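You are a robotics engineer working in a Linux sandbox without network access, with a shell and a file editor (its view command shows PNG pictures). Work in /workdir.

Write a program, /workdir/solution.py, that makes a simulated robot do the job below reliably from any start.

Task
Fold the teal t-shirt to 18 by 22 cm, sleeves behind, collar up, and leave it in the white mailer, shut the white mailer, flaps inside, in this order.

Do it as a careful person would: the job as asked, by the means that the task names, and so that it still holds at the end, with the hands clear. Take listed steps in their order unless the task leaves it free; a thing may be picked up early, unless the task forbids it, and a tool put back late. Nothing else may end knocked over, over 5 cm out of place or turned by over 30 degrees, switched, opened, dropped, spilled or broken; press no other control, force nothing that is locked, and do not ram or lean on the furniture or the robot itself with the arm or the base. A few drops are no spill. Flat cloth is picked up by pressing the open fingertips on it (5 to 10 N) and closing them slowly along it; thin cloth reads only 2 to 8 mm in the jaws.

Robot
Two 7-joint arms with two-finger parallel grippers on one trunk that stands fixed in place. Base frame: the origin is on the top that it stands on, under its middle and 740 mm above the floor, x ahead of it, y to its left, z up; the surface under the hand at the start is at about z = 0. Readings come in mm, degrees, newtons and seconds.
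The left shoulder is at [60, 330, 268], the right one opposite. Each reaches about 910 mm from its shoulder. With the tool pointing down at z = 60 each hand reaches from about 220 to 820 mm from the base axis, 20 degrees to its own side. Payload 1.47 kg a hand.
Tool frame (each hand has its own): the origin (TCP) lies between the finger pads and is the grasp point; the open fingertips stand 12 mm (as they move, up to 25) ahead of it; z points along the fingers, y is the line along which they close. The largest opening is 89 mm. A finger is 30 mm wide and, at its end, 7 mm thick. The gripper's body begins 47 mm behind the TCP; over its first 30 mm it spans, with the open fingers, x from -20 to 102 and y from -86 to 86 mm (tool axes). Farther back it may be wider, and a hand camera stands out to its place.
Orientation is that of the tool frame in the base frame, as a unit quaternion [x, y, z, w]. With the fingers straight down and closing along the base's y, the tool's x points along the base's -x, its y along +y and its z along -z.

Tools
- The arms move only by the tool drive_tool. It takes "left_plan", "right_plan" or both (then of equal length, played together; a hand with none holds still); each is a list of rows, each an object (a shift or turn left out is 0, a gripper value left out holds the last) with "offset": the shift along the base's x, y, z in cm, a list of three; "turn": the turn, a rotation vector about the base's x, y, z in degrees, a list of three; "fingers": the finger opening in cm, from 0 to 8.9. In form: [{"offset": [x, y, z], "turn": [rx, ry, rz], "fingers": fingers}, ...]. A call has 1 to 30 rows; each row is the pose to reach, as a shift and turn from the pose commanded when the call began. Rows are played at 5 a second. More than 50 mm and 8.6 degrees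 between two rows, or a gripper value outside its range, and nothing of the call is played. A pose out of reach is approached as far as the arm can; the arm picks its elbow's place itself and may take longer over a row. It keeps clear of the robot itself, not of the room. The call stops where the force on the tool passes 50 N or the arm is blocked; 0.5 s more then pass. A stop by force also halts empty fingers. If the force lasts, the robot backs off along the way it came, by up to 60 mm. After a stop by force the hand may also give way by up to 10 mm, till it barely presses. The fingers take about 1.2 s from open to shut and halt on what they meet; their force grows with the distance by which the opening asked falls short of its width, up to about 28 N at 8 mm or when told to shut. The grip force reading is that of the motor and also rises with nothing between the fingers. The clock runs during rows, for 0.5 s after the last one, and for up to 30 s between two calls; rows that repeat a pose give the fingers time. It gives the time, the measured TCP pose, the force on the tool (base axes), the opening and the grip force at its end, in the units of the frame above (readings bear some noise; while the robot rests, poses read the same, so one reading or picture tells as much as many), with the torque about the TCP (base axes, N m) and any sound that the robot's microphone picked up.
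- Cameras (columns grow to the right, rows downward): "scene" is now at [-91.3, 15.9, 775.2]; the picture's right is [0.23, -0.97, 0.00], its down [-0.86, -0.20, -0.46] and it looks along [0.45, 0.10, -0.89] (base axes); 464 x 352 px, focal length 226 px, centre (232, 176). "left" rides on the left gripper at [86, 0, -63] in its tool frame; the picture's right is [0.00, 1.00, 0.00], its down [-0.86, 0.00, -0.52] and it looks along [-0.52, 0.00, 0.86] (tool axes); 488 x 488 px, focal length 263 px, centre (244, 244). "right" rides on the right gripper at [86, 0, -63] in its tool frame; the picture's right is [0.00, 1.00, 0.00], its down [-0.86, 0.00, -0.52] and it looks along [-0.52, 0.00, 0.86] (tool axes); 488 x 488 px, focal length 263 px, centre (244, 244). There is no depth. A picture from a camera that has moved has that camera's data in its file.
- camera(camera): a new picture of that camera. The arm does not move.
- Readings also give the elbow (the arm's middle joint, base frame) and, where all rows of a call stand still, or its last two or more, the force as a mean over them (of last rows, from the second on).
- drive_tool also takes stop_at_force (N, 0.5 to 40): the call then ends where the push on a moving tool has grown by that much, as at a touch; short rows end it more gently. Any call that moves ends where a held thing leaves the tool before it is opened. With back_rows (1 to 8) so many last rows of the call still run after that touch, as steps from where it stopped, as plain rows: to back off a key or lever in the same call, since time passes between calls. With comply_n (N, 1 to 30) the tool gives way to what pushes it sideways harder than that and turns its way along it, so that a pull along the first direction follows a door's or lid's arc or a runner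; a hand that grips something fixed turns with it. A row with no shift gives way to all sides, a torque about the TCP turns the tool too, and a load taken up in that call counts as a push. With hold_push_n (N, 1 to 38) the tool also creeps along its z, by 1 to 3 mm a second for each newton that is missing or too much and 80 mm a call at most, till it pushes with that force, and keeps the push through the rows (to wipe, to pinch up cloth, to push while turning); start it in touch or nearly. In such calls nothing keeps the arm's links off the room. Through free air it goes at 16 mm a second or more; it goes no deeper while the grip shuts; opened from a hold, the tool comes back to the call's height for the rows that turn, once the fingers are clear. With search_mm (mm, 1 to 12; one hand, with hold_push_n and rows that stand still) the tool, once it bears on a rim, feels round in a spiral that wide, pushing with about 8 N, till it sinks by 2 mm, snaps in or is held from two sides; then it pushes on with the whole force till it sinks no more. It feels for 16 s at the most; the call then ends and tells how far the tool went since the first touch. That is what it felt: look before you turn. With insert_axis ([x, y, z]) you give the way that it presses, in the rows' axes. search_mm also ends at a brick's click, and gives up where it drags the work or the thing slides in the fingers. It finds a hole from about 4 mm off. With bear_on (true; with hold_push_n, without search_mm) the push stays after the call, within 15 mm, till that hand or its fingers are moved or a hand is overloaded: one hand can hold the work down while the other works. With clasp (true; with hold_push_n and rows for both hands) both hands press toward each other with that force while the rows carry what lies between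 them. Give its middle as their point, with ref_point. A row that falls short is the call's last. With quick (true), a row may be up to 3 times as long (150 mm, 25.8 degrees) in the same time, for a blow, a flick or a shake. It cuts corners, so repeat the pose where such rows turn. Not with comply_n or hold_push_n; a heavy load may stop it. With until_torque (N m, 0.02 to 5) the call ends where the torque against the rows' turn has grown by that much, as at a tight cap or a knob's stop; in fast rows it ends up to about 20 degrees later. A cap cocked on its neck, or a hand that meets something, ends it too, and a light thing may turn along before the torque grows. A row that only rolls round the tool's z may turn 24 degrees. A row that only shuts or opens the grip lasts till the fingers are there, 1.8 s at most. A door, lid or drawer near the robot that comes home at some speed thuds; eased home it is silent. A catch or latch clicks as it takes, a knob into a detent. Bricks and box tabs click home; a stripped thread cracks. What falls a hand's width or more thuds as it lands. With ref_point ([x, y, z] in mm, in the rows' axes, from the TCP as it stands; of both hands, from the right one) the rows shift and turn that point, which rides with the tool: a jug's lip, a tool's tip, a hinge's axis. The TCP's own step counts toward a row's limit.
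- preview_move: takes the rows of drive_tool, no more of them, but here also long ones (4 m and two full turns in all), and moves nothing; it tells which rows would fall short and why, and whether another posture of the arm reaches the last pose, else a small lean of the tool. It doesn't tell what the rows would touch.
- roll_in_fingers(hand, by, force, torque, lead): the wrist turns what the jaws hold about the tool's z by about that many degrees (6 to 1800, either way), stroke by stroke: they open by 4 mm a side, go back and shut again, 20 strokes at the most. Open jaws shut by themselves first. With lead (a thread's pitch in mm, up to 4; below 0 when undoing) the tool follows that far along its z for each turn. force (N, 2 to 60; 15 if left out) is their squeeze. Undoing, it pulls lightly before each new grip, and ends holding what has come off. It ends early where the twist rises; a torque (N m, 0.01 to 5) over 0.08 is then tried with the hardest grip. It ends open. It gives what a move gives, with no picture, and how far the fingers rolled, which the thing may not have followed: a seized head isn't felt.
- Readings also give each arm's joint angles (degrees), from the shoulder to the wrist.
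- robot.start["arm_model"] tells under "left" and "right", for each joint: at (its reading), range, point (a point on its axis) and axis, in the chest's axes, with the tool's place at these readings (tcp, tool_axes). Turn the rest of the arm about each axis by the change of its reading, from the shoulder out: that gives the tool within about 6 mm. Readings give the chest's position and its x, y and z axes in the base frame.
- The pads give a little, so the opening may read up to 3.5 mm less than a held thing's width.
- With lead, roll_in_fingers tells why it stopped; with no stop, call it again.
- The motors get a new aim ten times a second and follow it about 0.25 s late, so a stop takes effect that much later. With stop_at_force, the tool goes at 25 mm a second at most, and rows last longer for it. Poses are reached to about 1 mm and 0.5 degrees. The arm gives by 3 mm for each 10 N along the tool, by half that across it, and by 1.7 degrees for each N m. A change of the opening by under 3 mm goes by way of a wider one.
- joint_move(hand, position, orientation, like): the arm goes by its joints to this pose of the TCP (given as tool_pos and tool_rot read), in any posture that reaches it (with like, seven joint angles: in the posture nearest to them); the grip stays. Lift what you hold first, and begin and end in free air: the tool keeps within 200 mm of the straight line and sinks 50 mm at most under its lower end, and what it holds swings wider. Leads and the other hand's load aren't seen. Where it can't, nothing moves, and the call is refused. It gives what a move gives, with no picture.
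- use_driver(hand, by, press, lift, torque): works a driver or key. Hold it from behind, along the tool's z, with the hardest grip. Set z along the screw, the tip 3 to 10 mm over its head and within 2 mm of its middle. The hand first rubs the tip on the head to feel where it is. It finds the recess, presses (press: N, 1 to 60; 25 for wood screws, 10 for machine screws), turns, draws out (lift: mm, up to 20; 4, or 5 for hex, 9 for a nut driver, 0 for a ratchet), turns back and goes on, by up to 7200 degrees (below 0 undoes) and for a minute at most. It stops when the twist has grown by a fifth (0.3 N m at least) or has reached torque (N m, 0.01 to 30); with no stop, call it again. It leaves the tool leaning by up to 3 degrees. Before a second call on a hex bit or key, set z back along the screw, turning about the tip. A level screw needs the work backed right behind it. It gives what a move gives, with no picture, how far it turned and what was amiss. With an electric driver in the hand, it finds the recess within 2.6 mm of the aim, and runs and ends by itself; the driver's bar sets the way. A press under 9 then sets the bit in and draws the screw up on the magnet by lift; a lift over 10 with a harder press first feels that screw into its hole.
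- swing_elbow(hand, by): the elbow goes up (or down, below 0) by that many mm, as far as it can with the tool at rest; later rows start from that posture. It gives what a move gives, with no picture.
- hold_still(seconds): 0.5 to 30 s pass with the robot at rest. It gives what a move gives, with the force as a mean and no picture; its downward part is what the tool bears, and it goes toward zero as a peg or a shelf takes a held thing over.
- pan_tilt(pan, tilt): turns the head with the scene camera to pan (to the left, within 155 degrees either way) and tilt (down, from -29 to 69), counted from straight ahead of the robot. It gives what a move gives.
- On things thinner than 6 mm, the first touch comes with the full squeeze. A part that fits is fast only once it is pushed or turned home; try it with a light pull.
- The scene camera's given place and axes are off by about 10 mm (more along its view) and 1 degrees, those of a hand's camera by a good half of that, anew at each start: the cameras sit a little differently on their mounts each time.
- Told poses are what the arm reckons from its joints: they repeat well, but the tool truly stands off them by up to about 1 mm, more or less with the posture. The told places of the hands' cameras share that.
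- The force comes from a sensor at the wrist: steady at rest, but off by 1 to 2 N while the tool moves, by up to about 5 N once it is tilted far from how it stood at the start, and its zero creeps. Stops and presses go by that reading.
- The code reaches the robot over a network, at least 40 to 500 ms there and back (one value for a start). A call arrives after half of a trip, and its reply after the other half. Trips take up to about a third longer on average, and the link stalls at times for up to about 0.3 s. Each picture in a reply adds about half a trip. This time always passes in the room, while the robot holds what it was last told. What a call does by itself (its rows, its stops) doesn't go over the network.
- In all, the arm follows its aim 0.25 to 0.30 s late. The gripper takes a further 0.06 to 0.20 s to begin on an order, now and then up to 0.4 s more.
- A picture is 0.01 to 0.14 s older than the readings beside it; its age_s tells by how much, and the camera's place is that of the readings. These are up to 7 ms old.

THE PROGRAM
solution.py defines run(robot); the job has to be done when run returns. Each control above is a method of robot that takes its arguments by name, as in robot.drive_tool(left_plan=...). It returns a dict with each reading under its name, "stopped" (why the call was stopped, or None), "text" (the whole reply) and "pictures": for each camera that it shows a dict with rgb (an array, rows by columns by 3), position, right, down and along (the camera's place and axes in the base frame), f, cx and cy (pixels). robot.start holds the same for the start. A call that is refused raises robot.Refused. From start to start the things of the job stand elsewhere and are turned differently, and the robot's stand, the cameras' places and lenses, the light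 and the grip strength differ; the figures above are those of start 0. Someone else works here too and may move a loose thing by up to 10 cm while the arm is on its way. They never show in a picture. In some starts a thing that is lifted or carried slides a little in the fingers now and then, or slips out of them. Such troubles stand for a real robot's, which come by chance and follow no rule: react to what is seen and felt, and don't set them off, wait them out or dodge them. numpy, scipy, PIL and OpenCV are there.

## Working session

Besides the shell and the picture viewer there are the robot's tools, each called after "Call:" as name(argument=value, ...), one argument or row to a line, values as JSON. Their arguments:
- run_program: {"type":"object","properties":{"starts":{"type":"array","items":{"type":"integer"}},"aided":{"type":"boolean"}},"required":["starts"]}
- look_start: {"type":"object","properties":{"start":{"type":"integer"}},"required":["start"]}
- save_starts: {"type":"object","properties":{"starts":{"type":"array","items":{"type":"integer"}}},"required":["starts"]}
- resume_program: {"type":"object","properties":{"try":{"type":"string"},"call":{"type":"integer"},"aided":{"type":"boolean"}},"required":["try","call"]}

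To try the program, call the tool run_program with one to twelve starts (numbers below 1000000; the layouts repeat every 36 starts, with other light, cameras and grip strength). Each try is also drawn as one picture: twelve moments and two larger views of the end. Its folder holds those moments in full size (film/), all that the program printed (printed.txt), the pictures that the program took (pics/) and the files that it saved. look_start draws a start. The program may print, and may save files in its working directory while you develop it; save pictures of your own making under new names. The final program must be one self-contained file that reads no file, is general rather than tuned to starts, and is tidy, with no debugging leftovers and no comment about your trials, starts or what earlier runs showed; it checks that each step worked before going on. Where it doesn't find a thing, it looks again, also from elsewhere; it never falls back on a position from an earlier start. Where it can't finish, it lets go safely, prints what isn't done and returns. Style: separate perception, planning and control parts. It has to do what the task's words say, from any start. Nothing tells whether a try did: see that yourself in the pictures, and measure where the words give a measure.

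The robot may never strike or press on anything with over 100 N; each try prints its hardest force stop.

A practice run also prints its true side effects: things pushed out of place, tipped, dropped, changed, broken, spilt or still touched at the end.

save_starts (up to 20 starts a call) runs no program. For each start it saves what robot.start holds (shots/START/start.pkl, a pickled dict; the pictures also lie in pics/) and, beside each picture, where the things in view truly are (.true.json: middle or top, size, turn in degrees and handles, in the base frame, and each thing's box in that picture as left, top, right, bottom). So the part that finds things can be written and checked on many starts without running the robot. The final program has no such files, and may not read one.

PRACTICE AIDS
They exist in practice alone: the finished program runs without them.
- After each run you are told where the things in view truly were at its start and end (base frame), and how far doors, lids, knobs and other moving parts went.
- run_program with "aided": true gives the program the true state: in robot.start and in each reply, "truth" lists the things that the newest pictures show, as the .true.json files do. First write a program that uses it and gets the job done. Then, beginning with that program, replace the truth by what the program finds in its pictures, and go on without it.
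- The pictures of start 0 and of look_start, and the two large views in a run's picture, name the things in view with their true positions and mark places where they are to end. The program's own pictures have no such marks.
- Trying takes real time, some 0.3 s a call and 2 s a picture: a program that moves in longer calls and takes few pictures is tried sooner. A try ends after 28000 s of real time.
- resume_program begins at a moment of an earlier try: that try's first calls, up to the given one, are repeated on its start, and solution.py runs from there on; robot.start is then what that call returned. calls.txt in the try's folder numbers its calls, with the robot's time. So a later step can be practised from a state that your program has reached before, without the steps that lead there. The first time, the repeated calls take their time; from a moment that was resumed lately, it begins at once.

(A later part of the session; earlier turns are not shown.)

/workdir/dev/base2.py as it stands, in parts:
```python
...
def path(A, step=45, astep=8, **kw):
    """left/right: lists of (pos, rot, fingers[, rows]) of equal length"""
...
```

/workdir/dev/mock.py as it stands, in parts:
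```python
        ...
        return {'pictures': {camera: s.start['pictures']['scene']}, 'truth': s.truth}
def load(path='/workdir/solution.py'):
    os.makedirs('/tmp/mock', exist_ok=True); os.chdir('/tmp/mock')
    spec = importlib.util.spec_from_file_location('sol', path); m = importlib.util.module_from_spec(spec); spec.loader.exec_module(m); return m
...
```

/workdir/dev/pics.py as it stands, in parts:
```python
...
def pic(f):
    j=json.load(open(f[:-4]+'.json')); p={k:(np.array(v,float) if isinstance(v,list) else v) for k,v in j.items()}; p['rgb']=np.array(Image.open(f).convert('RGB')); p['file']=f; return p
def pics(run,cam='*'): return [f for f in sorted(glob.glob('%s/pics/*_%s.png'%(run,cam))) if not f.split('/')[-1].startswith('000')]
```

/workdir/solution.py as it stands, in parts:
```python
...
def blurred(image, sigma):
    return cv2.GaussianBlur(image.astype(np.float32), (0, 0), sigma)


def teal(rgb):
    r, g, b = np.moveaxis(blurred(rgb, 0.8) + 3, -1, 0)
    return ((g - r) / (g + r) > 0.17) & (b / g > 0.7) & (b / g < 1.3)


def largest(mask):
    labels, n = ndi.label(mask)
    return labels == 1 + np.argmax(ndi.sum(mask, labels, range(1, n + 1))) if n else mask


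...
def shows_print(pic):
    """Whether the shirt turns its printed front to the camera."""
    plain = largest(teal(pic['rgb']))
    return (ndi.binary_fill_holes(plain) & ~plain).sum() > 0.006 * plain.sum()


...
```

```bash
cd /workdir && cat src/4_control.py src/5_job.py
```

```text
# ======================================================================== control

class Arms:
    """Plays waypoints on the robot and keeps track of the commanded poses."""

    def __init__(self, robot):
        self.robot, self.reading, self.pose = robot, robot.start, {}
        self.may_lean = True
        self.sync(HANDS)

    def measured(self, hand):
        return np.array(self.reading[hand + '_tool_pos'], float), Rot.from_quat(self.reading[hand + '_tool_rot'])

    def sync(self, hands):
        self.pose.update({hand: self.measured(hand) for hand in hands})

    def pos(self, hand):
        return self.pose[hand][0]

    def opening(self, hand):
        return self.reading[hand + '_opening']

    def holds(self, hand):
        return 1.2 < self.opening(hand) < 25

    def look(self, camera):
        return self.robot.camera(camera=camera)['pictures'][camera]

    def wait(self, seconds):
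        self.reading = self.robot.hold_still(seconds=float(np.clip(seconds, 0.5, 30)))

    def move(self, step=45, quick=False, touch=None, **routes):
        """Play the hands' waypoints. With touch (N), tell whether a push ended the move; any other stop is a setback."""
        options = {'quick': True} if quick else {'stop_at_force': touch} if touch else {}
        rows = plan_rows(self.pose, routes, self.may_lean, *((90, 17) if quick else (step, 8.3)))
        for first in range(0, max(map(len, rows.values())), 30):
            part = {hand: rows[hand][first:first + 30] for hand in rows}
            plans = {hand + '_plan': [self.row(hand, *row) for row in part[hand]] for hand in part}
            self.reading = self.robot.drive_tool(**plans, **options)
            if self.reading['stopped']:
                self.sync(part)
                expect(touch, self.reading['stopped'])
                return True
            self.pose.update({hand: part[hand][-1][:2] for hand in part})
            self.sync([hand for hand in part if rows_needed(self.pose[hand], self.measured(hand), 15, 6) > 1])
        return False

    def row(self, hand, pos, rot, opening):
        row = {'offset': ((pos - self.pos(hand)) / 10).tolist(),
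               'turn': (rot * self.pose[hand][1].inv()).as_rotvec(degrees=True).tolist()}
        return row if opening is None else {**row, 'fingers': opening / 10}

    def route(self, **goals):
        return plan_route({hand: (*self.pose[hand], None) for hand in HANDS}, goals)

    def travel(self, quick=False, **goals):
        self.move(quick=quick, **self.route(**goals))

    def repose(self, hand, pos, rot):
        """Go by the joints to a pose, into the upright posture that the planning reckons with."""
        way = azimuth(hand, pos)
        like = [-SIDE[hand] * way, -20, 0, 105, 0, 90, SIDE[hand] * wrap(camera_heading(rot) - way)]
        self.reading = self.robot.joint_move(hand=hand, position=[float(v) for v in pos],
                                             orientation=rot.as_quat().tolist(), like=[float(v) for v in like])
        self.sync([hand])

    def settle(self):
        """Undo the twist that long moves leave in an upper arm."""
        for hand in HANDS:
            if abs(self.reading[hand + '_joint angles'][2]) > 25:
                with suppress(self.robot.Refused):
                    self.repose(hand, *self.pose[hand])

    def pinch(self, spots, deeper=0, **others):
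        """Pinch up cloth at (point, camera heading) for each hand; other hands go to their goals on the way."""
        poses = {hand: pinch_pose(hand, *spot, deeper) for hand, spot in spots.items()}
        routes = self.route(**others, **{hand: (pos + 100 * UP, rot, PINCH) for hand, (pos, rot) in poses.items()})
        for hand, (pos, _) in poses.items():
            routes[hand] += [(pos + z * UP, None, PINCH, rows) for z, rows in ((25, 2), (5, 1), (0, 2))]
        self.move(**routes)
        self.move(**{hand: [SHUT] for hand in spots})
        if not all(self.holds(hand) for hand in spots):
            self.let_go(hands=spots)
            raise MissedGrip('the fingers caught no cloth')

    def carry(self, step=45, **routes):
        """A move after which the hands have to hold what they held before."""
        holding = [hand for hand in routes if self.holds(hand)]
        self.move(step=step, **routes)
        expect(all(self.holds(hand) for hand in holding), 'it slipped out of the fingers')

    def stretch(self, room):
        """Draw the hands apart until the cloth between them is taut; gives a span at which it hangs just slack."""
        self.move(touch=2.0, **{hand: [(self.pos(hand) + SIDE[hand] * room * ACROSS,)] for hand in HANDS})
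        expect(all(self.holds(hand) for hand in HANDS), 'the shirt slipped out of the fingers')
        return self.pos('left')[1] - self.pos('right')[1] - 16

    def let_go(self, sweep=(0, 0), hands=HANDS):
        """Open, brush the pinched edge out along the sweep and rise."""
        ends = {hand: self.pos(hand) + [*sweep, 0] for hand in hands}
        self.move(**{hand: [(None, None, PINCH), (end, None, None, 2), (end + 45 * (UP - self.pose[hand][1].apply(UP)),)]
                     for hand, end in ends.items()})

    def put_down(self):
        """Lower to the table whatever the hands carry, and let go of it."""
        routes = {}
        for hand in HANDS:
            (x, y, z), rot = self.pose[hand]
            if self.opening(hand) < 25 and z > 135:
                camera = easiest(hand, (x, y), camera_heading(rot))
                routes[hand] = [at(hand, [np.clip(x, 280, 400), y, z], camera), at(hand, [300, y, 90], camera)]
        if routes:
            with suppress(Setback):
                self.move(**routes)
        low = [hand for hand in HANDS if self.pos(hand)[2] < 150 or self.opening(hand) < 25]
        if low:
            self.let_go(hands=low)

    def back_off(self, distance=110):
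        """Open the hands and draw them back along their fingers."""
        self.move(step=30, **{hand: [(None, None, 70), (pos - distance * rot.apply(UP),)]
                              for hand, (pos, rot) in self.pose.items()})


# ======================================================================== the job

class Job:
    TOLERANCES = 0.10, 0.13, 0.2  # of the folded size, for each attempt

    def __init__(self, robot):
        self.arms = Arms(robot)
        self.mailer = self.parking = self.table_end = self.camera_error = self.size = None
        self.to_do = ['fold the shirt', 'lay it in the mailer', 'shut the mailer']

    # ---------------------------------------------------------------- looking

    def get_ready(self):
        """Bring the arms into their working postures and find the mailer and the table's edges."""
        arms = self.arms
        arms.move(quick=True, **{hand: [(np.maximum(arms.pos(hand), [400, -np.inf, z]), None, WIDE)]
                                 for hand, z in (('left', 400), ('right', 340))})
        arms.repose('right', [330, -100, 380], down(0))
        arms.repose('left', [440, 380, 400], down(0))
        arms.robot.pan_tilt(pan=10, tilt=52)
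        pic = arms.look('left')
        self.table_end, table_left = table_edges(pic)
        self.parking = parking_place(table_left)
        self.mailer = fit_mailer(pic, Mailer(*arms.pos('left')[:2] - [110, 0], 0)) or self.search_mailer()

    def search_mailer(self):
        for y in (380, 270, 490):
            self.arms.travel(left=at('left', [450, y, 420], 0, WIDE))
            mailer = fit_mailer(self.arms.look('left'), Mailer(330, y, 0))
            if mailer:
                return mailer
        raise Setback('the mailer is not to be seen')

    def view_mailer(self, side=1):
        """Look into the mailer from right above it; gives the picture."""
        for _ in range(4):
            guess = self.mailer
            self.arms.travel(quick=True, left=over_mailer(guess, side), right=at('right', [400, 0, 400], -70, WIDE))
            pic = self.arms.look('left')
            self.mailer = fit_mailer(pic, guess) or self.search_mailer()
            if self.mailer.distance(guess) < 45:
                return pic
        raise Setback('the place of the mailer is not clear')

    def measure_mailer(self):
        """The mean of two views from opposite sides, in which the camera's own errors cancel."""
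        for _ in range(3):
            self.view_mailer(-1)
            first = self.mailer
            self.view_mailer(1)
            if first.distance(self.mailer) < 40:
                return Mailer(*(first.centre + self.mailer.centre) / 2, (first.turn + self.mailer.turn) / 2)
        raise Setback('the place of the mailer is not clear')

    def survey(self, height=4):
        """The shirt on the table, seen from above."""
        for y in (-40, -200, 90):
            goals = {'right': viewpoint(y)}
            if self.mailer.distance(LOADING_PLACE) > 50:
                goals['left'] = at('left', [420, 250 + max(y, 0), 320 + max(y, 0)], 60, PINCH)
            self.arms.travel(**goals)
            self.arms.settle()
            pic = self.arms.look('right')
            if self.camera_error is None and len(Cloth(pic).near(pic['position'][:2], 60)):
                self.camera_error = camera_error(pic, self.opposite_view(y))
            if self.camera_error is not None:
                pic = {**pic, 'position': pic['position'] - self.camera_error}
            cloth = Cloth(pic, height)
            if cloth.found:
                self.table_end = table_edges(pic)[0]
                return cloth
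        raise Setback('the shirt is not to be seen')

    def opposite_view(self, y):
        self.arms.repose('right', *viewpoint(y, 180)[:2])
        pic = self.arms.look('right')
        self.arms.repose('right', *viewpoint(y)[:2])
        return pic

    # ---------------------------------------------------------------- making room

    def slide_mailer(self, place):
        """Slide the mailer to a place by its front wall."""
        arms = self.arms
        for _ in range(5):
            self.view_mailer()
            if self.mailer.distance(place) < 22:
                return
            with suppress(Setback):
                self.grip_and_slide(place)
            arms.move(left=[(None, None, PINCH), (arms.pos('left') * [1, 1, 0] + 300 * UP,)])
        raise Setback('the mailer could not be moved')

    def grip_and_slide(self, place):
        arms, mailer = self.arms, self.mailer
        before = arms.look('right')
        arms.move(left=[(*wall_grip(mailer, 250), 60), wall_grip(mailer, 120), wall_grip(mailer, 92)])
        expect(not arms.move(touch=8, left=[wall_grip(mailer, Mailer.HEIGHT)]), 'the fingers met the wall')
        arms.move(left=[SHUT])
        expect(1.2 < arms.opening('left') < 8, 'the fingers missed the wall')
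        expect(seen_shift(before, arms.look('right'), mailer, (-135, 135), (-215, -95)) < 25, 'the mailer has moved')
        arms.carry(step=30, left=[wall_grip(place, Mailer.HEIGHT)])
        self.mailer = place

    # ---------------------------------------------------------------- spreading the shirt

    def spread(self):
        """Hang the shirt up and lay it down until it lies flat on its face; each way to hold it leads to a better."""
        laid, history = None, []
        for cycle in range(14):
            cloth = self.survey()
            lie = laid and refit(laid, cloth, self.table_end)
            if lie and ready_to_fold(lie, cloth, self.table_end, 1000 + 400 * cycle):
                return centred(lie, cloth, BODY_ROWS), cloth
            part, hold = next_hold(cloth, lie, history, self.table_end)
            history.append(part)
            laid = None
            try:
                if part == 'hem':
                    laid = self.lay_by_hem(*hold)
                elif part == 'shoulders':
                    cameras = self.hang(*hold)
                    self.lay(self.arms.stretch(45), cameras, 420, 125, 25)
                else:
                    self.lay_by_tips(cloth, history[-2:] == ['tips'] * 2)
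            except Setback:
                self.arms.put_down()
        raise Setback('the shirt would not lie flat')

    def lay_by_tips(self, cloth, again):
        """Trail the shirt out by one tip, take the far one too, and lay it down stretched between them."""
        arms = self.arms
        root = cloth.points.mean(0) - [500 if again else 0, 0]
        p, way = far_tip(in_left_reach(cloth.points, self.table_end), root, 22)
        arms.pinch({'left': (p, within_wrist('left', p, easiest('left', p, way)))},
                   right=at('right', [360, -540, 330], -90, PINCH))
        top, end = np.array([350., -290, 530]), np.array([370., 120, 150])
        trail = (([max(p[0], 300), p[1], 200], 30), ([350, (p[1] + top[1]) / 2, 400],), (top,),
                 (top + [0, 15, -40], None, None, 2), ((top + end) / 2 - 20 * UP, None, None, 6),
                 (end, None, None, 6), ([390, 200, 140],))
        arms.carry(left=[at('left', *waypoint) for waypoint in trail],
                   right=[()] * 5 + [at('right', [370, -300, 300], -90, WIDE), at('right', [370, -220, 270])])
        for deeper in (0, 2):
            p, way = far_tip(Cloth(arms.look('right')).points, arms.pos('left')[:2], 18 + 4 * deeper)
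            with suppress(MissedGrip):
                arms.pinch({'right': (p, within_wrist('right', p, np.clip(wrap(way + 90), -45, 45) - 90))}, deeper)
                break
            arms.travel(right=at('right', [370, -220, 270], opening=WIDE))
        expect(arms.holds('right'), 'the far tip of the shirt was missed')
        arms.carry(left=[at('left', [390, 160, 260], 70), at('left', [400, 110, 400], 70)],
                   right=[at('right', [380, -200, 230], -70), at('right', [400, -280, 400], -70)])
        self.lay(arms.stretch(70), {'left': 70, 'right': -70}, 310, 170, 0)

    def lay_by_hem(self, points, length):
        """Lay the shirt on the face that hangs toward the robot, which has to be the printed one; gives its lie."""
        arms = self.arms
        cameras = self.hang(points, length)
        span = arms.stretch(45)
        if not shows_print(arms.look('scene')):
            cameras = self.hang(self.change_hands(span, cameras), span + 10)
            span = arms.stretch(45)
        x, y = self.lay(span, cameras, 420, 155, 25)
        return Lie(x - 40 + HEM[0, 1] - MIDDLE[1], y, 90)

    def hang(self, points, length):
        """Pinch two points and hang the shirt from them; gives the headings of the hands' cameras."""
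        left, right = sorted(points, key=lambda p: -p[1])
        turn = wrap(heading(left - right) - 90)
        spots, cameras = {}, {}
        for hand, p in zip(HANDS, (left, right)):
            outward = abs(90 * SIDE[hand] + turn - azimuth(hand, p)) < 185
            cameras[hand] = SIDE[hand] * (70 if outward else -110)
            spots[hand] = p, within_wrist(hand, p, SIDE[hand] * (90 if outward else -90) + turn)
        self.arms.pinch(spots)
        middle, goal, span = (left + right) / 2, np.array([400., -25]), length - 20
        slack = max(span - norm(left - right), 0)
        self.arms.carry(**pair_routes([
            pair_at(np.r_[middle + (goal - middle) * part, z], turn * rest, span - slack * rest, cameras)
            for part, rest, z in ((0.25, 1, 120), (0.7, 0.8, 260), (1, 0.4, 380), (1, 0, 480))]))
        return cameras

    def change_hands(self, span, cameras):
        """Lay the held edge down end-on to the robot; gives points by which each hand takes the other's corner."""
        arms = self.arms
        way = (360, 10, 460, -45), (335, 50, 410, -90), (335, 50, 230, -90), (335, -20, 80, -90), (335, -70, 36, -90)
        arms.carry(**pair_routes([pair_at(np.array(pose[:3]), pose[3], span, cameras) for pose in way]))
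        far, near = arms.pos('left')[:2], arms.pos('right')[:2]
        arms.let_go()
        arms.move(left=[at('left', [440, 120, 170], 0), at('left', [270, 90, 170], 0)],
                  right=[at('right', [290, -160, 170], -50), at('right', [440, -170, 170], 0)])
        return near + [4, 0.1], far - [4, 0.1]

    def lay(self, span, cameras, length, nearest, sweep):
        """Lay down what hangs from both hands; gives the middle of the held edge."""
        arms = self.arms
        arms.carry(step=40, **lay_routes(span, arms.pos('left')[2], cameras, length, nearest))
        middle = (arms.pos('left') + arms.pos('right'))[:2] / 2
        arms.let_go((-sweep, 0))
        return middle

    # ---------------------------------------------------------------- folding

    def grip_for(self, plan, cloth):
        """Pinch where the plan says, after a miss again with a new look and farther in; gives the rest of the plan."""
        for miss in range(3):
            spots, *rest = plan(cloth, 6 * miss)
            with suppress(MissedGrip):
                self.arms.pinch(spots, miss)
                return rest
            cloth = self.survey()
        raise Setback('the fingers caught no cloth')

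    def fold_side(self, lie, cloth, side, second):
        arcs, way = self.grip_for(lambda seen, more: plan_side_fold(lie, seen, side, second, 12 + more), cloth)
        self.arms.carry(**arcs)
        self.arms.let_go(25 * way)
        return self.survey()

    def fold(self, tolerance):
        """Fold both sides and then the hem onto the shirt's back, and turn the stack collar up."""
        arms = self.arms
        lie, cloth = self.spread()
        collar = find_collar(lie, cloth)
        cloth = self.fold_side(lie.level_with(collar), cloth, 1, False)
        lie = refit(lie, cloth, self.table_end, 60).level_with(collar)
        expect(all(abs(cloth.side_edge(lie, v, 1) - STRIP_WIDTH / 2) < 35 for v in STRIP_ROWS),
               'the first side did not stay folded')
        cloth = self.fold_side(lie, cloth, -1, True)
        lie = centred(lie, cloth, STRIP_ROWS)
        expect(all(abs(2 * cloth.side_edge(lie, v, -1) / STRIP_WIDTH - 1) < 2 * tolerance for v in STRIP_ROWS),
               'the strip is not of the right width')
        arcs, way = self.grip_for(lambda seen, more: plan_half_fold(lie, seen, 15 + more), cloth)
        arms.carry(**arcs)
        arms.let_go(15 * way)
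        cloth = self.survey(12)
        expect(abs(cloth.end_edge(lie, 0) - HALF_FOLD) < 45, 'the hem did not stay folded')
        routes, = self.grip_for(lambda seen, more: plan_turn_over(lie, seen, 17 + more), cloth)
        arms.carry(step=27, **routes)
        arms.let_go((10, 0))
        cloth = self.survey(15)
        check_fold([Stack(cloth, 0)], tolerance)
        expect(cloth.shows_print, 'the folded shirt does not show its front')

    # ---------------------------------------------------------------- packing

    def pack(self, tolerance):
        """Draw the stack by its fold over the mailer's near wall."""
        arms = self.arms
        self.slide_mailer(LOADING_PLACE)
        mailer = self.measure_mailer()
        before = self.mailer

        def plan(seen, more):
            found = Stack(seen, 0)
            return {'right': (found.end - (18 + more) * direction(found.heading), found.heading - 90)}, found

        stack, = self.grip_for(plan, self.survey(15))
        arms.carry(step=25, right=drag_route(arms.pos('right')[:2], stack.heading, mailer))
        self.mailer = fit_mailer(arms.look('left'), before) or before
        if self.mailer.distance(before) > 20:
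            mailer = mailer.moved(before, self.mailer)
            way = camera_heading(arms.pose['right'][1]) + 90 - LAG
            arms.carry(step=25, right=drag_route(arms.pos('right')[:2], way, mailer))
        stop = backstop(mailer)
        arms.move(left=stop)
        arms.carry(step=20, right=loading_route(mailer, stack.size[1]))
        pos = arms.pos('right')
        arms.move(step=25, right=[(None, None, PINCH), (pos + [0, 4, 25],), (pos + [25, -10, 110],)])
        arms.move(right=[at('right', mailer.point(80, -150, 260), 0, WIDE), at('right', [400, 0, 330], -30)],
                  left=stop[1::-1])
        self.size = check_fold([self.view_packed(side) for side in (-1, 1)], tolerance)

    def view_packed(self, side):
        pic = self.view_mailer(side)
        within, astride = cloth_at_mailer(pic, self.mailer)
        expect(within > 15000 and astride < 300, 'the shirt is not all in the mailer')
        return Stack(Cloth(pic, 18), self.mailer.turn + 90)

    def unpack(self):
        """Bring back to the table a shirt that has come to lie in the mailer or over its wall."""
        arms = self.arms
        for _ in range(3):
            pic = self.view_mailer()
            if sum(cloth_at_mailer(pic, self.mailer)) < 300:
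                return
            p = unpacking_point(Cloth(pic, 10), self.mailer)
            with suppress(Setback):
                arms.pinch({'right': (p, self.mailer.turn - 90)}, left=at('left', [500, 560, 380], 60, WIDE))
                arms.carry(right=[at('right', pos, -45) for pos in ([p[0] + 20, p[1], 200], [400, 60, 430], [370, -120, 400])])
            arms.put_down()
        raise Setback('the shirt could not be taken out of the mailer')

    def fold_and_pack(self):
        for tolerance in self.TOLERANCES:
            try:
                self.slide_mailer(self.parking)
                self.fold(tolerance)
                self.to_do = ['lay the shirt in the mailer', 'shut the mailer']
                self.pack(tolerance)
                self.to_do = ['shut the mailer']
                return
            except Setback as trouble:
                self.arms.put_down()
                if tolerance == self.TOLERANCES[-1]:
                    raise
                print('Folding anew, as', trouble)
                self.to_do = ['fold the shirt', 'lay it in the mailer', 'shut the mailer']
                self.unpack()

    # ---------------------------------------------------------------- shutting the mailer

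    def take_lid(self):
        """Clamp the near wing and the lid with the right hand; gives the mailer's place as it is then."""
        arms = self.arms
        for _ in range(3):
            self.slide_mailer(LOADING_PLACE)
            mailer = self.measure_mailer()
            before = self.mailer
            arms.settle()
            pos, rot = lid_clamp(mailer, 0)
            ready = at('right', mailer.point(60, -430, 300), mailer.turn + 60, 40)
            arms.move(right=[at('right', [400, -60, 350], 0, 40), ready, (pos - 110 * rot.apply(UP), rot)])
            with suppress(Setback):
                arms.move(step=30, right=[(pos, rot), SHUT])
                self.mailer = fit_mailer(arms.look('left'), before) or before
                if arms.holds('right') and self.mailer.distance(before) < 12:
                    return mailer.moved(before, self.mailer)
            arms.move(right=[(None, None, 40), (pos - 110 * rot.apply(UP),), ready])
        raise Setback('the lid could not be taken hold of')

    def bend_flat(self, flap):
        arms = self.arms
        arms.move(step=30, left=[(*flap.turned(0, 70), 38), flap.clamp, SHUT])
        expect(arms.holds('left'), 'the fingers missed a flap')
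        arms.move(left=flap.bend())
        for _ in range(2):
            with suppress(Setback):
                arms.move(step=15, left=flap.flatten())
                arms.move(left=[(*flap.flat, 0), (*SHUT, 4)])
                if 5.5 < arms.opening('left') < 14:
                    return
            self.release_flat(flap.flat, flap.out, flap.inner)
        raise Setback('a flap would not bend')

    def release_flat(self, pose, out, inner):
        """Open round a flap that springs back, and draw the fingers off past it."""
        pos, rot = pose
        self.arms.move(step=25, left=[(pos + 36 * inner, rot, 86, 5), (pos + 36 * inner + 85 * out,)])

    def lower_lid(self, mailer):
        """Lower the lid by its tuck flap while the right hand keeps the near wing bent, until the wings are inside."""
        arms = self.arms

        def lowering(start, end, wing):
            angles = np.linspace(start, end, 10)[1:]
            return {'left': [tuck_pinch(mailer, angle) for angle in angles],
                    'right': [near_wing_push(mailer, angle, wing) for angle in angles]}

        def push(*how):
            return near_wing_push(mailer, WORK_ANGLE, *how)

        arms.move(step=25, right=[(None, None, 20), push(0, 70, -7), (*push(0, 70, 14), 0), push(0, 34, 12)])
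        arms.move(step=12, right=[push(*how) for how in ((0,), (20, 37), (40, 41), (60, 40), (80, 36), (95,))])
        for wing in (110, 125):
            arms.move(step=6, right=[push(wing)])
            if not arms.move(touch=12, **lowering(WORK_ANGLE, 50, wing)):
                arms.move(step=25, right=[(arms.pos('right') - 55 * mailer.Y,)])
                expect(not arms.move(touch=12, left=[tuck_pinch(mailer, angle) for angle in (54, 58, 62)]), 'the lid jams')
                expect(arms.holds('left'), 'the lid slipped out of the fingers')
                return
            arms.move(**lowering(mailer.lid_angle(arms.pos('left')), WORK_ANGLE, 95))
        raise Setback('a wing stands on the wall')

    def press_home(self, mailer):
        """Press the lid down on the rim and see that it stays there."""
        arms = self.arms
        arms.move(step=10, right=[lid_press(mailer, angle) for angle in (66, 70)])
        for hold in (1, 4, 10):
            arms.move(touch=20, right=[lid_press(mailer, angle) for angle in np.linspace(73, 91, 7)])
            arms.wait(hold)
            home = arms.pos('right')[2] < lid_press(mailer, 88)[0][2]
            pressed = arms.look('left')
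            arms.move(step=25, right=[lid_press(mailer, 90, 60)])
            arms.wait(2)
            if home and seen_shift(pressed, arms.look('left'), mailer, (-60, 100), (-70, 110)) < 5:
                return
        raise Setback('the lid does not stay down')

    def shut(self):
        """Bend the far wing and the tuck flap over, lower the lid with the near wing bent, and press it home."""
        arms = self.arms
        mailer = self.take_lid()
        arms.may_lean = False
        wing, tuck = far_wing(mailer), tuck_flap(mailer)
        arms.carry(right=[lid_clamp(mailer, angle) for angle in (5, 10, WORK_ANGLE)],
                   left=[(), (), (mailer.point(60, 180, 430), down(mailer.turn + 70), 38), wing.turned(0, 80)])
        self.bend_flat(wing)
        self.release_flat(wing.flat, wing.out, wing.inner)
        arms.move(left=[(mailer.on_lid(WORK_ANGLE, 330, 200, 30), tuck.flat_rot, 38), tuck.turned(0, 70)])
        self.bend_flat(tuck)
        set_at = arms.reading['time_s'] + 20  # card keeps more of a bend the longer it is held
        self.lower_lid(mailer)
        above, rot = lid_press(mailer, 62, 40)
        arms.move(step=25, right=[(above - 60 * mailer.Y, rot), (above, rot), lid_press(mailer, 62)])
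        arms.wait(set_at - arms.reading['time_s'])
        self.release_flat(tuck_pinch(mailer, 62), *mailer.lid_axes(62))
        arms.move(left=[at('left', mailer.point(150, 50, 290), mailer.turn + 15, WIDE)])
        self.press_home(mailer)
        self.to_do = []


def run(robot):
    job = Job(robot)
    try:
        job.get_ready()
        job.fold_and_pack()
        job.shut()
        print('The shirt lies in the shut mailer, folded to %.0f by %.0f mm.' % (*job.size,))
    except (Setback, robot.Refused) as trouble:
        print('Not done: %s (%s).' % (', '.join(job.to_do), trouble))
    with suppress(Setback, robot.Refused):
        job.arms.back_off()
```

```bash
cd /workdir && ls runs | tail -40 && cat dev/pics.py && ls runs/030_start54321/pics | grep scene | head -30 && cat dev/mk.sh && cat dev/replay.py
```

```text
021_start0
021_start3
021_start4
021_start7
022_start0
022_start1
022_start4
022_start7
023_start2
023_start4
023_start5
023_start6
024_start1
024_start4
024_start6
024_start7
025_start123456
025_start314159
025_start36
025_start38
025_start39
025_start41
025_start500010
025_start777777
026_start123456
027_start38
028_start123456
029_start123456
030_start1000
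030_start17
030_start25
030_start37
030_start40
030_start43
030_start54321
030_start72
030_start74
030_start75
030_start888888
030_start9
import glob,json,numpy as np
from PIL import Image
def pic(f):
    j=json.load(open(f[:-4]+'.json')); p={k:(np.array(v,float) if isinstance(v,list) else v) for k,v in j.items()}; p['rgb']=np.array(Image.open(f).convert('RGB')); p['file']=f; return p
def pics(run,cam='*'): return [f for f in sorted(glob.glob('%s/pics/*_%s.png'%(run,cam))) if not f.split('/')[-1].startswith('000')]
000_scene.json
000_scene.png
088_scene.json
088_scene.png
099_scene.json
099_scene.png
128_scene.json
128_scene.png
147_scene.json
147_scene.png
175_scene.json
175_scene.png
202_scene.json
202_scene.png
226_scene.json
226_scene.png
#!/bin/bash
cd /workdir; cat src/[1-5]_*.py "$@" > solution.py; python3 -m py_compile solution.py
"""feed a recorded run's pictures to a solution file on a posture-free fake robot: replay.py solution rundir [-v]"""
import sys, os, pickle, numpy as np, importlib.util
sys.path.insert(0, '/workdir/dev')
from pics import *
from scipy.spatial.transform import Rotation as Rot
spec = importlib.util.spec_from_file_location('sol', sys.argv[1]); m = importlib.util.module_from_spec(spec); spec.loader.exec_module(m)
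run = sys.argv[2]; Q = pics(run); NOTE = []; LAST = [None]; EV = []
def who(k=2):
    f = sys._getframe(k); n = []
    while f and len(n) < 2:
        if f.f_code.co_name not in ('move', 'carry', 'travel', 'look', '<lambda>', '<listcomp>', '_w'): n.append(f.f_code.co_name)
        f = f.f_back
    return '<'.join(n)
class End(Exception): pass
class R:
    class Refused(Exception): pass
    def __init__(s):
        s.start = pickle.load(open('/workdir/shots/0/start.pkl', 'rb')); s.r = {k: v for k, v in s.start.items() if k != 'pictures'}; s.r['stopped'] = None
        for h in m.HANDS: s.r[h + '_joint angles'] = [0] * 7
        s.roll = {}
    def drive_tool(s, quick=False, stop_at_force=None, **kw):
        w = who()
        for h in m.HANDS:
            p0 = np.array(s.r[h + '_tool_pos']); R0 = Rot.from_quat(s.r[h + '_tool_rot']); worst = 0
            for row in kw.get(h + '_plan') or []:
                f = .55 if w.startswith('stretch') else 1
                p = p0 + np.array(row['offset']) * 10 * f; rot = Rot.from_rotvec(row['turn'], degrees=True) * R0
                if 'fingers' in row: s.r[h + '_opening'] = max(row['fingers'] * 10, 7)
                s.r[h + '_tool_pos'] = list(p); s.r[h + '_tool_rot'] = list(rot.as_quat())
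                if h in s.roll:
                    s.roll[h] += m.wrap(m.camera_heading(rot) - m.azimuth(h, p) - s.roll[h]); worst = max(worst, abs(s.roll[h]))
            if worst > 166: print('   ROLL', h, '%.0f' % worst, 'in', w); s.roll[h] = m.wrap(s.roll[h])
        return dict(s.r)
    def joint_move(s, hand, position, orientation, like):
        s.r[hand + '_tool_pos'] = position; s.r[hand + '_tool_rot'] = orientation; s.roll[hand] = like[6] * m.SIDE[hand]; return dict(s.r)
    def pan_tilt(s, **k): return dict(s.r)
    def hold_still(s, seconds): return dict(s.r)
    def camera(s, camera):
        if not Q: raise End
        if camera not in Q[0]: print('   DESYNC wanted', camera, 'in', who(), 'next', Q[0][-14:]); raise End
        LAST[0] = Q.pop(0); return {'pictures': {camera: pic(LAST[0])}}
def show(name, text):
    f = getattr(m, name)
    def _w(*a, **k):
        r = f(*a, **k); t = text(r, *a); EV.append((name, LAST[0], a, r))
        if t: print(LAST[0].split('/')[-1][:3], t, end='; ')
        return r
    setattr(m, name, _w)
show('next_hold', lambda r, *a: r[0]); show('shows_print', lambda r, *a: not r and 'SWAP')
show('ready_to_fold', lambda r, lie, c, te, sl: '[%s miss %d/%d a%.0f hem %s%s]' % ('OK' if r else 'no', m.missing_area(lie, c, te), sl, lie.angle, lie.spread(m.HEM.mean(0)).round().astype(int), ' print' * int(c.shows_print)))
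rows = lambda lie, c: ' '.join('%.0f' % (c.side_edge(lie, v, 1) + c.side_edge(lie, v, -1)) for v in (100, 180, 260, 340))
show('find_collar', lambda r, lie, c: 'dv %.0f' % lie.on_pattern(r)[1]); show('plan_side_fold', lambda *a: ''); show('plan_half_fold', lambda r, lie, c, *a: 'strip ' + rows(lie, c) + ' end %.0f' % c.end_edge(lie, 0))
show('plan_turn_over', lambda r, lie, c, *a: 'half end %.0f w %.0f' % (c.end_edge(lie, 0), c.side_edge(lie, 170, 1) + c.side_edge(lie, 170, -1)))
cf = m.check_fold
def check(v, t): print('CHECK', np.mean([s.size for s in v], 0).round(), end='; '); EV.append(('check', LAST[0], (), None)); return cf(v, t)
m.check_fold = check
fm = m.fit_mailer; cache = '/tmp/fm_%s.pkl' % os.path.basename(run); C = pickle.load(open(cache, 'rb')) if os.path.exists(cache) else {}
def fit(p, g):
    if p['file'] not in C: r = fm(p, g); C[p['file']] = r and (*r.centre, r.turn); pickle.dump(C, open(cache, 'wb'))
    return C[p['file']] and m.Mailer(*C[p['file']])
m.fit_mailer = fit
def stop(self): raise End
m.Job.shut = stop
print('==', run)
try: m.run(R())
except End: pass
print()
pickle.dump([(n, f) for n, f, a, r in EV], open('/tmp/ev_%s.pkl' % os.path.basename(run), 'wb'))
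```

```bash
cd /workdir && ls runs/0{24,25,30}_*/pics/*_scene.png | grep -v 000_ | wc -l && ls runs/0{1,2,3}*/pics/*_scene.png | grep -v 000_ | wc -l && ls shots | wc -l && cat runs/030_start54321/pics/099_scene.json && cat > dev/sc.py <<'EOF'
import sys,glob,numpy as np,cv2
sys.path.insert(0,'/workdir/dev'); sys.path.insert(0,'/workdir')
from pics import *
import importlib.util
spec = importlib.util.spec_from_file_location('sol', '/workdir/solution.py'); m = importlib.util.module_from_spec(spec); spec.loader.exec_module(m)
fs=[f for r in sys.argv[3:] for f in pics(r,'scene')]
n=int(sys.argv[2]); T=[]
for f in fs:
    p=pic(f); im=p['rgb'][20:260,130:400].copy()
    cv2.putText(im,f.split('/')[1][2:].replace('_start',':')+' '+f[-13:-10]+(' P' if m.shows_print(p) else ' -'),(2,14),0,.5,(255,255,0),1)
    T.append(im)
while len(T)%n: T.append(0*T[0])
Image.fromarray(np.vstack([np.hstack(T[i:i+n]) for i in range(0,len(T),n)])).save(sys.argv[1])
EOF
python3 dev/sc.py pics/m.png 7 runs/030_*
```

```text
49
128
40
{"position": [-76.7, 14.5, 789.7], "right": [0.1723, -0.985, 0.0], "down": [-0.7754, -0.1356, -0.6168], "along": [0.6075, 0.1063, -0.7871], "f": 232.9, "cx": 232.0, "cy": 176.0, "age_s": 0.113}
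```

View /workdir/pics/m.png

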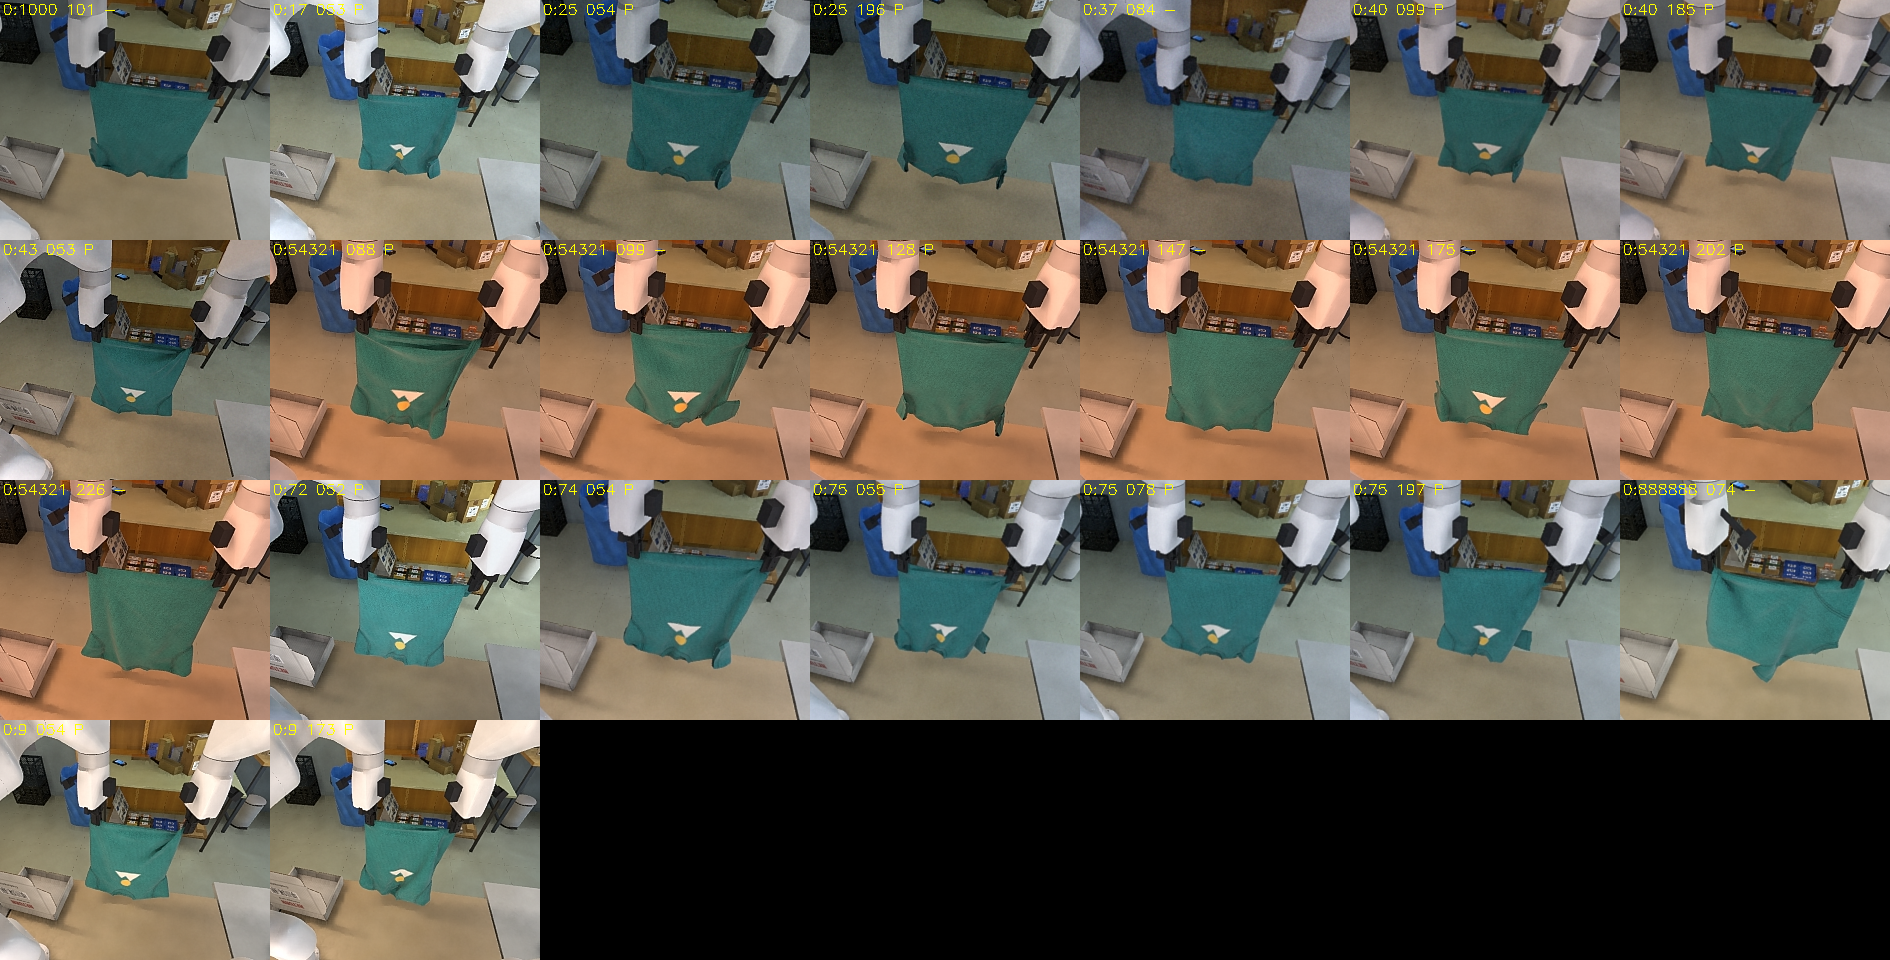

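```bash
cd /workdir && cat > dev/col.py <<'EOF'
import sys,glob,numpy as np,cv2
sys.path.insert(0,'/workdir/dev')
from pics import *
import importlib.util
from scipy import ndimage as ndi
spec = importlib.util.spec_from_file_location('sol', '/workdir/solution.py'); m = importlib.util.module_from_spec(spec); spec.loader.exec_module(m)
def stats(f):
    p=pic(f); r,g,b=np.moveaxis(m.blurred(p['rgb'],.8)+3,-1,0)
    a=(g-r)/(g+r); q=b/g
    k=(a>0.08)&(q>.6)&(q<1.4)
    if not k.any(): return None
    k=ndi.binary_erosion(m.largest(k),iterations=3)
    if k.sum()<300: return None
    return np.percentile(a[k],[5,50]),np.percentile(q[k],[5,50,95]),np.median(g[k]),k.sum()
out={}
for d in sorted(glob.glob('shots/*'))+sorted(glob.glob('runs/0[23]*')):
    for cam in ('scene','right','left'):
        fs=sorted(glob.glob(d+'/pics/*_%s.png'%cam))
        fs=fs[:1] if d.startswith('shots') else fs[-1:] if cam=='scene' else fs[2:4] if cam=='right' else fs[-8:-6]
        for f in fs:
            s=stats(f)
            if s: out.setdefault(cam,{})[d.split('/')[1].split('start')[-1]]=s
for cam in out:
    v=sorted(out[cam].items(),key=lambda kv:kv[1][0][1])
    print(cam,len(v))
    for k,s in v[:6]+v[-3:]: print('  ',k,s[0].round(2),s[1].round(2),int(s[2]),s[3])
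    Q=np.array([s[1] for k,s in v]); print('  b/g',Q.min(0).round(2),Q.max(0).round(2))
EOF
python3 dev/col.py
```

```text
scene 53
   28 [0.09 0.12] [0.96 1.09 1.18] 55 1845
   54321 [0.15 0.21] [0.82 0.83 0.84] 106 9107
   9 [0.25 0.32] [0.9  0.92 0.94] 128 4491
   43 [0.27 0.33] [0.95 0.97 0.99] 93 4771
   2 [0.28 0.33] [0.94 0.95 0.97] 133 9929
   40 [0.27 0.33] [0.96 0.99 1.  ] 86 6312
   27 [0.34 0.41] [1.03 1.07 1.1 ] 82 1375
   30 [0.34 0.42] [1.07 1.1  1.12] 92 2131
   19 [0.29 0.42] [1.06 1.08 1.1 ] 105 2641
  b/g [0.82 0.83 0.84] [1.08 1.1  1.18]
right 40
   2 [0.27 0.38] [0.94 0.97 1.01] 105 7684
   17 [0.27 0.38] [0.93 0.97 1.  ] 89 7468
   3 [0.26 0.38] [0.95 1.   1.05] 80 12490
   25 [0.28 0.38] [0.91 0.96 0.99] 81 7377
   9 [0.28 0.39] [0.92 0.96 1.  ] 82 7633
   1 [0.27 0.39] [0.89 0.94 0.98] 73 7535
   28 [0.32 0.43] [1.01 1.04 1.07] 77 7053
   19 [0.32 0.43] [1.02 1.06 1.08] 89 6254
   123456 [0.16 0.45] [0.98 1.02 1.14] 67 78161
  b/g [0.89 0.94 0.98] [1.06 1.09 1.14]
left 44
   9 [0.08 0.09] [1.01 1.02 1.03] 106 2417
   26 [0.08 0.09] [1.08 1.1  1.21] 72 303
   19 [0.08 0.09] [0.96 0.98 1.14] 114 17493
   20 [0.09 0.09] [1.01 1.02 1.07] 105 2794
   18 [0.09 0.1 ] [1.09 1.11 1.21] 63 2879
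   34 [0.09 0.12] [0.72 0.79 0.81] 123 719
   777777 [0.35 0.43] [1.01 1.04 1.06] 93 12451
   75 [0.39 0.44] [1.02 1.03 1.05] 85 11207
   72 [0.38 0.45] [1.   1.04 1.06] 74 10476
  b/g [0.61 0.63 0.68] [1.09 1.11 1.21]
```

```bash
cd /workdir && cat > dev/col2.py <<'EOF'
import sys,glob,numpy as np,cv2
sys.path.insert(0,'/workdir/dev')
from pics import *
import importlib.util
from scipy import ndimage as ndi
spec = importlib.util.spec_from_file_location('sol', '/workdir/solution.py'); m = importlib.util.module_from_spec(spec); spec.loader.exec_module(m)
def st(rgb):
    r,g,b=np.moveaxis(m.blurred(rgb,.8)+3,-1,0); a=(g-r)/(g+r); q=b/g
    k=ndi.binary_erosion(m.largest((a>0.12)&(q>.6)&(q<1.4)),iterations=3)
    return (np.median(a[k]),np.median(q[k])) if k.sum()>300 else (np.nan,np.nan)
seen=set()
for d in sorted(glob.glob('runs/0[23]*'))[::-1]:
    s=d.split('start')[-1]
    if s in seen: continue
    fs=pics(d,'scene'); fr=pics(d,'right'); fl=pics(d,'left')
    if not fs or len(fr)<3: continue
    seen.add(s)
    rgb=pic(fs[-1])['rgb']; bal=rgb*(rgb.mean()/rgb.mean((0,1)))
    print('%7s scene %.2f %.2f  bal %.2f %.2f | right %.2f %.2f | left %.2f %.2f'%(s,*st(rgb),*st(bal),*st(pic(fr[2])['rgb']),*st(pic(fl[-4 if len(fl)>4 else -1])['rgb'])))
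EOF
python3 dev/col2.py
```

```text
      9 scene 0.32 0.92  bal 0.35 1.04 | right 0.39 0.96 | left 0.39 0.93
 888888 scene 0.34 0.97  bal 0.34 1.06 | right 0.39 0.96 | left 0.37 0.94
     75 scene 0.38 1.04  bal 0.36 1.06 | right 0.40 1.03 | left 0.44 1.03
     74 scene 0.35 1.01  bal 0.35 1.07 | right 0.42 1.02 | left 0.40 0.98
     72 scene 0.34 0.99  bal 0.33 1.05 | right 0.41 1.02 | left 0.46 1.04
  54321 scene 0.21 0.83  bal 0.33 1.05 | right 0.42 1.00 | left 0.39 0.96
     43 scene 0.33 0.97  bal 0.35 1.08 | right 0.40 0.99 | left 0.40 0.98
     40 scene 0.33 0.99  bal 0.36 1.07 | right 0.40 1.02 | left 0.41 0.98
     37 scene 0.37 1.07  bal 0.37 1.08 | right 0.40 1.03 | left 0.39 0.98
     25 scene 0.37 1.00  bal 0.35 1.06 | right 0.38 0.96 | left 0.42 0.98
     17 scene 0.37 1.00  bal 0.37 1.06 | right 0.38 0.97 | left 0.40 0.98
   1000 scene 0.36 0.97  bal 0.36 1.05 | right 0.41 1.03 | left 0.41 1.00
 777777 scene 0.37 1.06  bal 0.36 1.06 | right 0.42 1.08 | left 0.43 1.04
 500010 scene 0.38 1.05  bal 0.38 1.09 | right 0.41 1.04 | left 0.40 1.01
     41 scene 0.38 0.99  bal 0.35 1.05 | right 0.41 1.01 | left 0.41 0.97
     39 scene 0.38 1.07  bal 0.37 1.10 | right 0.41 1.06 | left 0.36 0.98
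     38 scene 0.36 1.03  bal 0.35 1.07 | right 0.39 1.00 | left 0.41 1.00
     36 scene 0.38 1.07  bal 0.37 1.07 | right 0.43 1.09 | left 0.39 1.03
 314159 scene 0.37 1.06  bal 0.35 1.07 | right 0.41 1.03 | left 0.40 0.97
 123456 scene 0.34 0.96  bal 0.36 1.08 | right 0.42 1.00 | left 0.40 0.95
      7 scene 0.35 0.96  bal 0.35 1.04 | right 0.40 1.02 | left 0.39 0.99
      6 scene 0.36 1.01  bal 0.36 1.05 | right 0.41 1.03 | left 0.41 1.01
      4 scene 0.37 1.01  bal 0.36 1.05 | right 0.41 1.04 | left 0.40 0.99
      1 scene 0.35 0.98  bal 0.35 1.05 | right 0.39 0.94 | left 0.38 0.96
      5 scene 0.38 1.04  bal 0.37 1.09 | right 0.41 1.01 | left 0.38 0.97
      2 scene 0.33 0.95  bal 0.34 1.04 | right 0.38 0.97 | left 0.40 0.96
```

```bash
cd /workdir && cat > dev/sp2.py <<'EOF'
import sys,glob,numpy as np,cv2
sys.path.insert(0,'/workdir/dev')
from pics import *
import importlib.util
from scipy import ndimage as ndi
spec = importlib.util.spec_from_file_location('sol', '/workdir/solution.py'); m = importlib.util.module_from_spec(spec); spec.loader.exec_module(m)
R=[]
for d in sorted(glob.glob('runs/0[123]*')):
    for f in pics(d,'scene'):
        p=pic(f)
        if abs(p['along'][2]+.787)>.03: continue
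        rgb=p['rgb']*(p['rgb'].mean()/p['rgb'].mean((0,1)))
        pl=m.largest(m.teal(rgb)); h=ndi.binary_fill_holes(pl)&~pl
        if pl.sum()<1500: continue
        br=h&(rgb[...,0]>np.median(rgb[...,1][pl]))
        R.append((br.sum()/pl.sum(),h.sum()/pl.sum(),m.shows_print(p),f))
R.sort()
for r in R: 
    if 0<r[1] and r[0]<0.014 or (r[0]>0.004)!=r[2]: print('%.4f %.4f'%r[:2],r[2],r[3])
print(len(R),sum(r[1]==0 for r in R))
EOF
python3 dev/sp2.py
```

```text
0.0000 0.0000 True runs/030_start54321/pics/128_scene.png
0.0000 0.0000 True runs/030_start54321/pics/202_scene.png
0.0000 0.0002 False runs/013_start2/pics/012_scene.png
0.0032 0.0052 False runs/013_start2/pics/024_scene.png
0.0047 0.0073 True runs/013_start2/pics/028_scene.png
0.0322 0.0409 False runs/030_start54321/pics/175_scene.png
0.0337 0.0433 False runs/030_start54321/pics/099_scene.png
112 53
```

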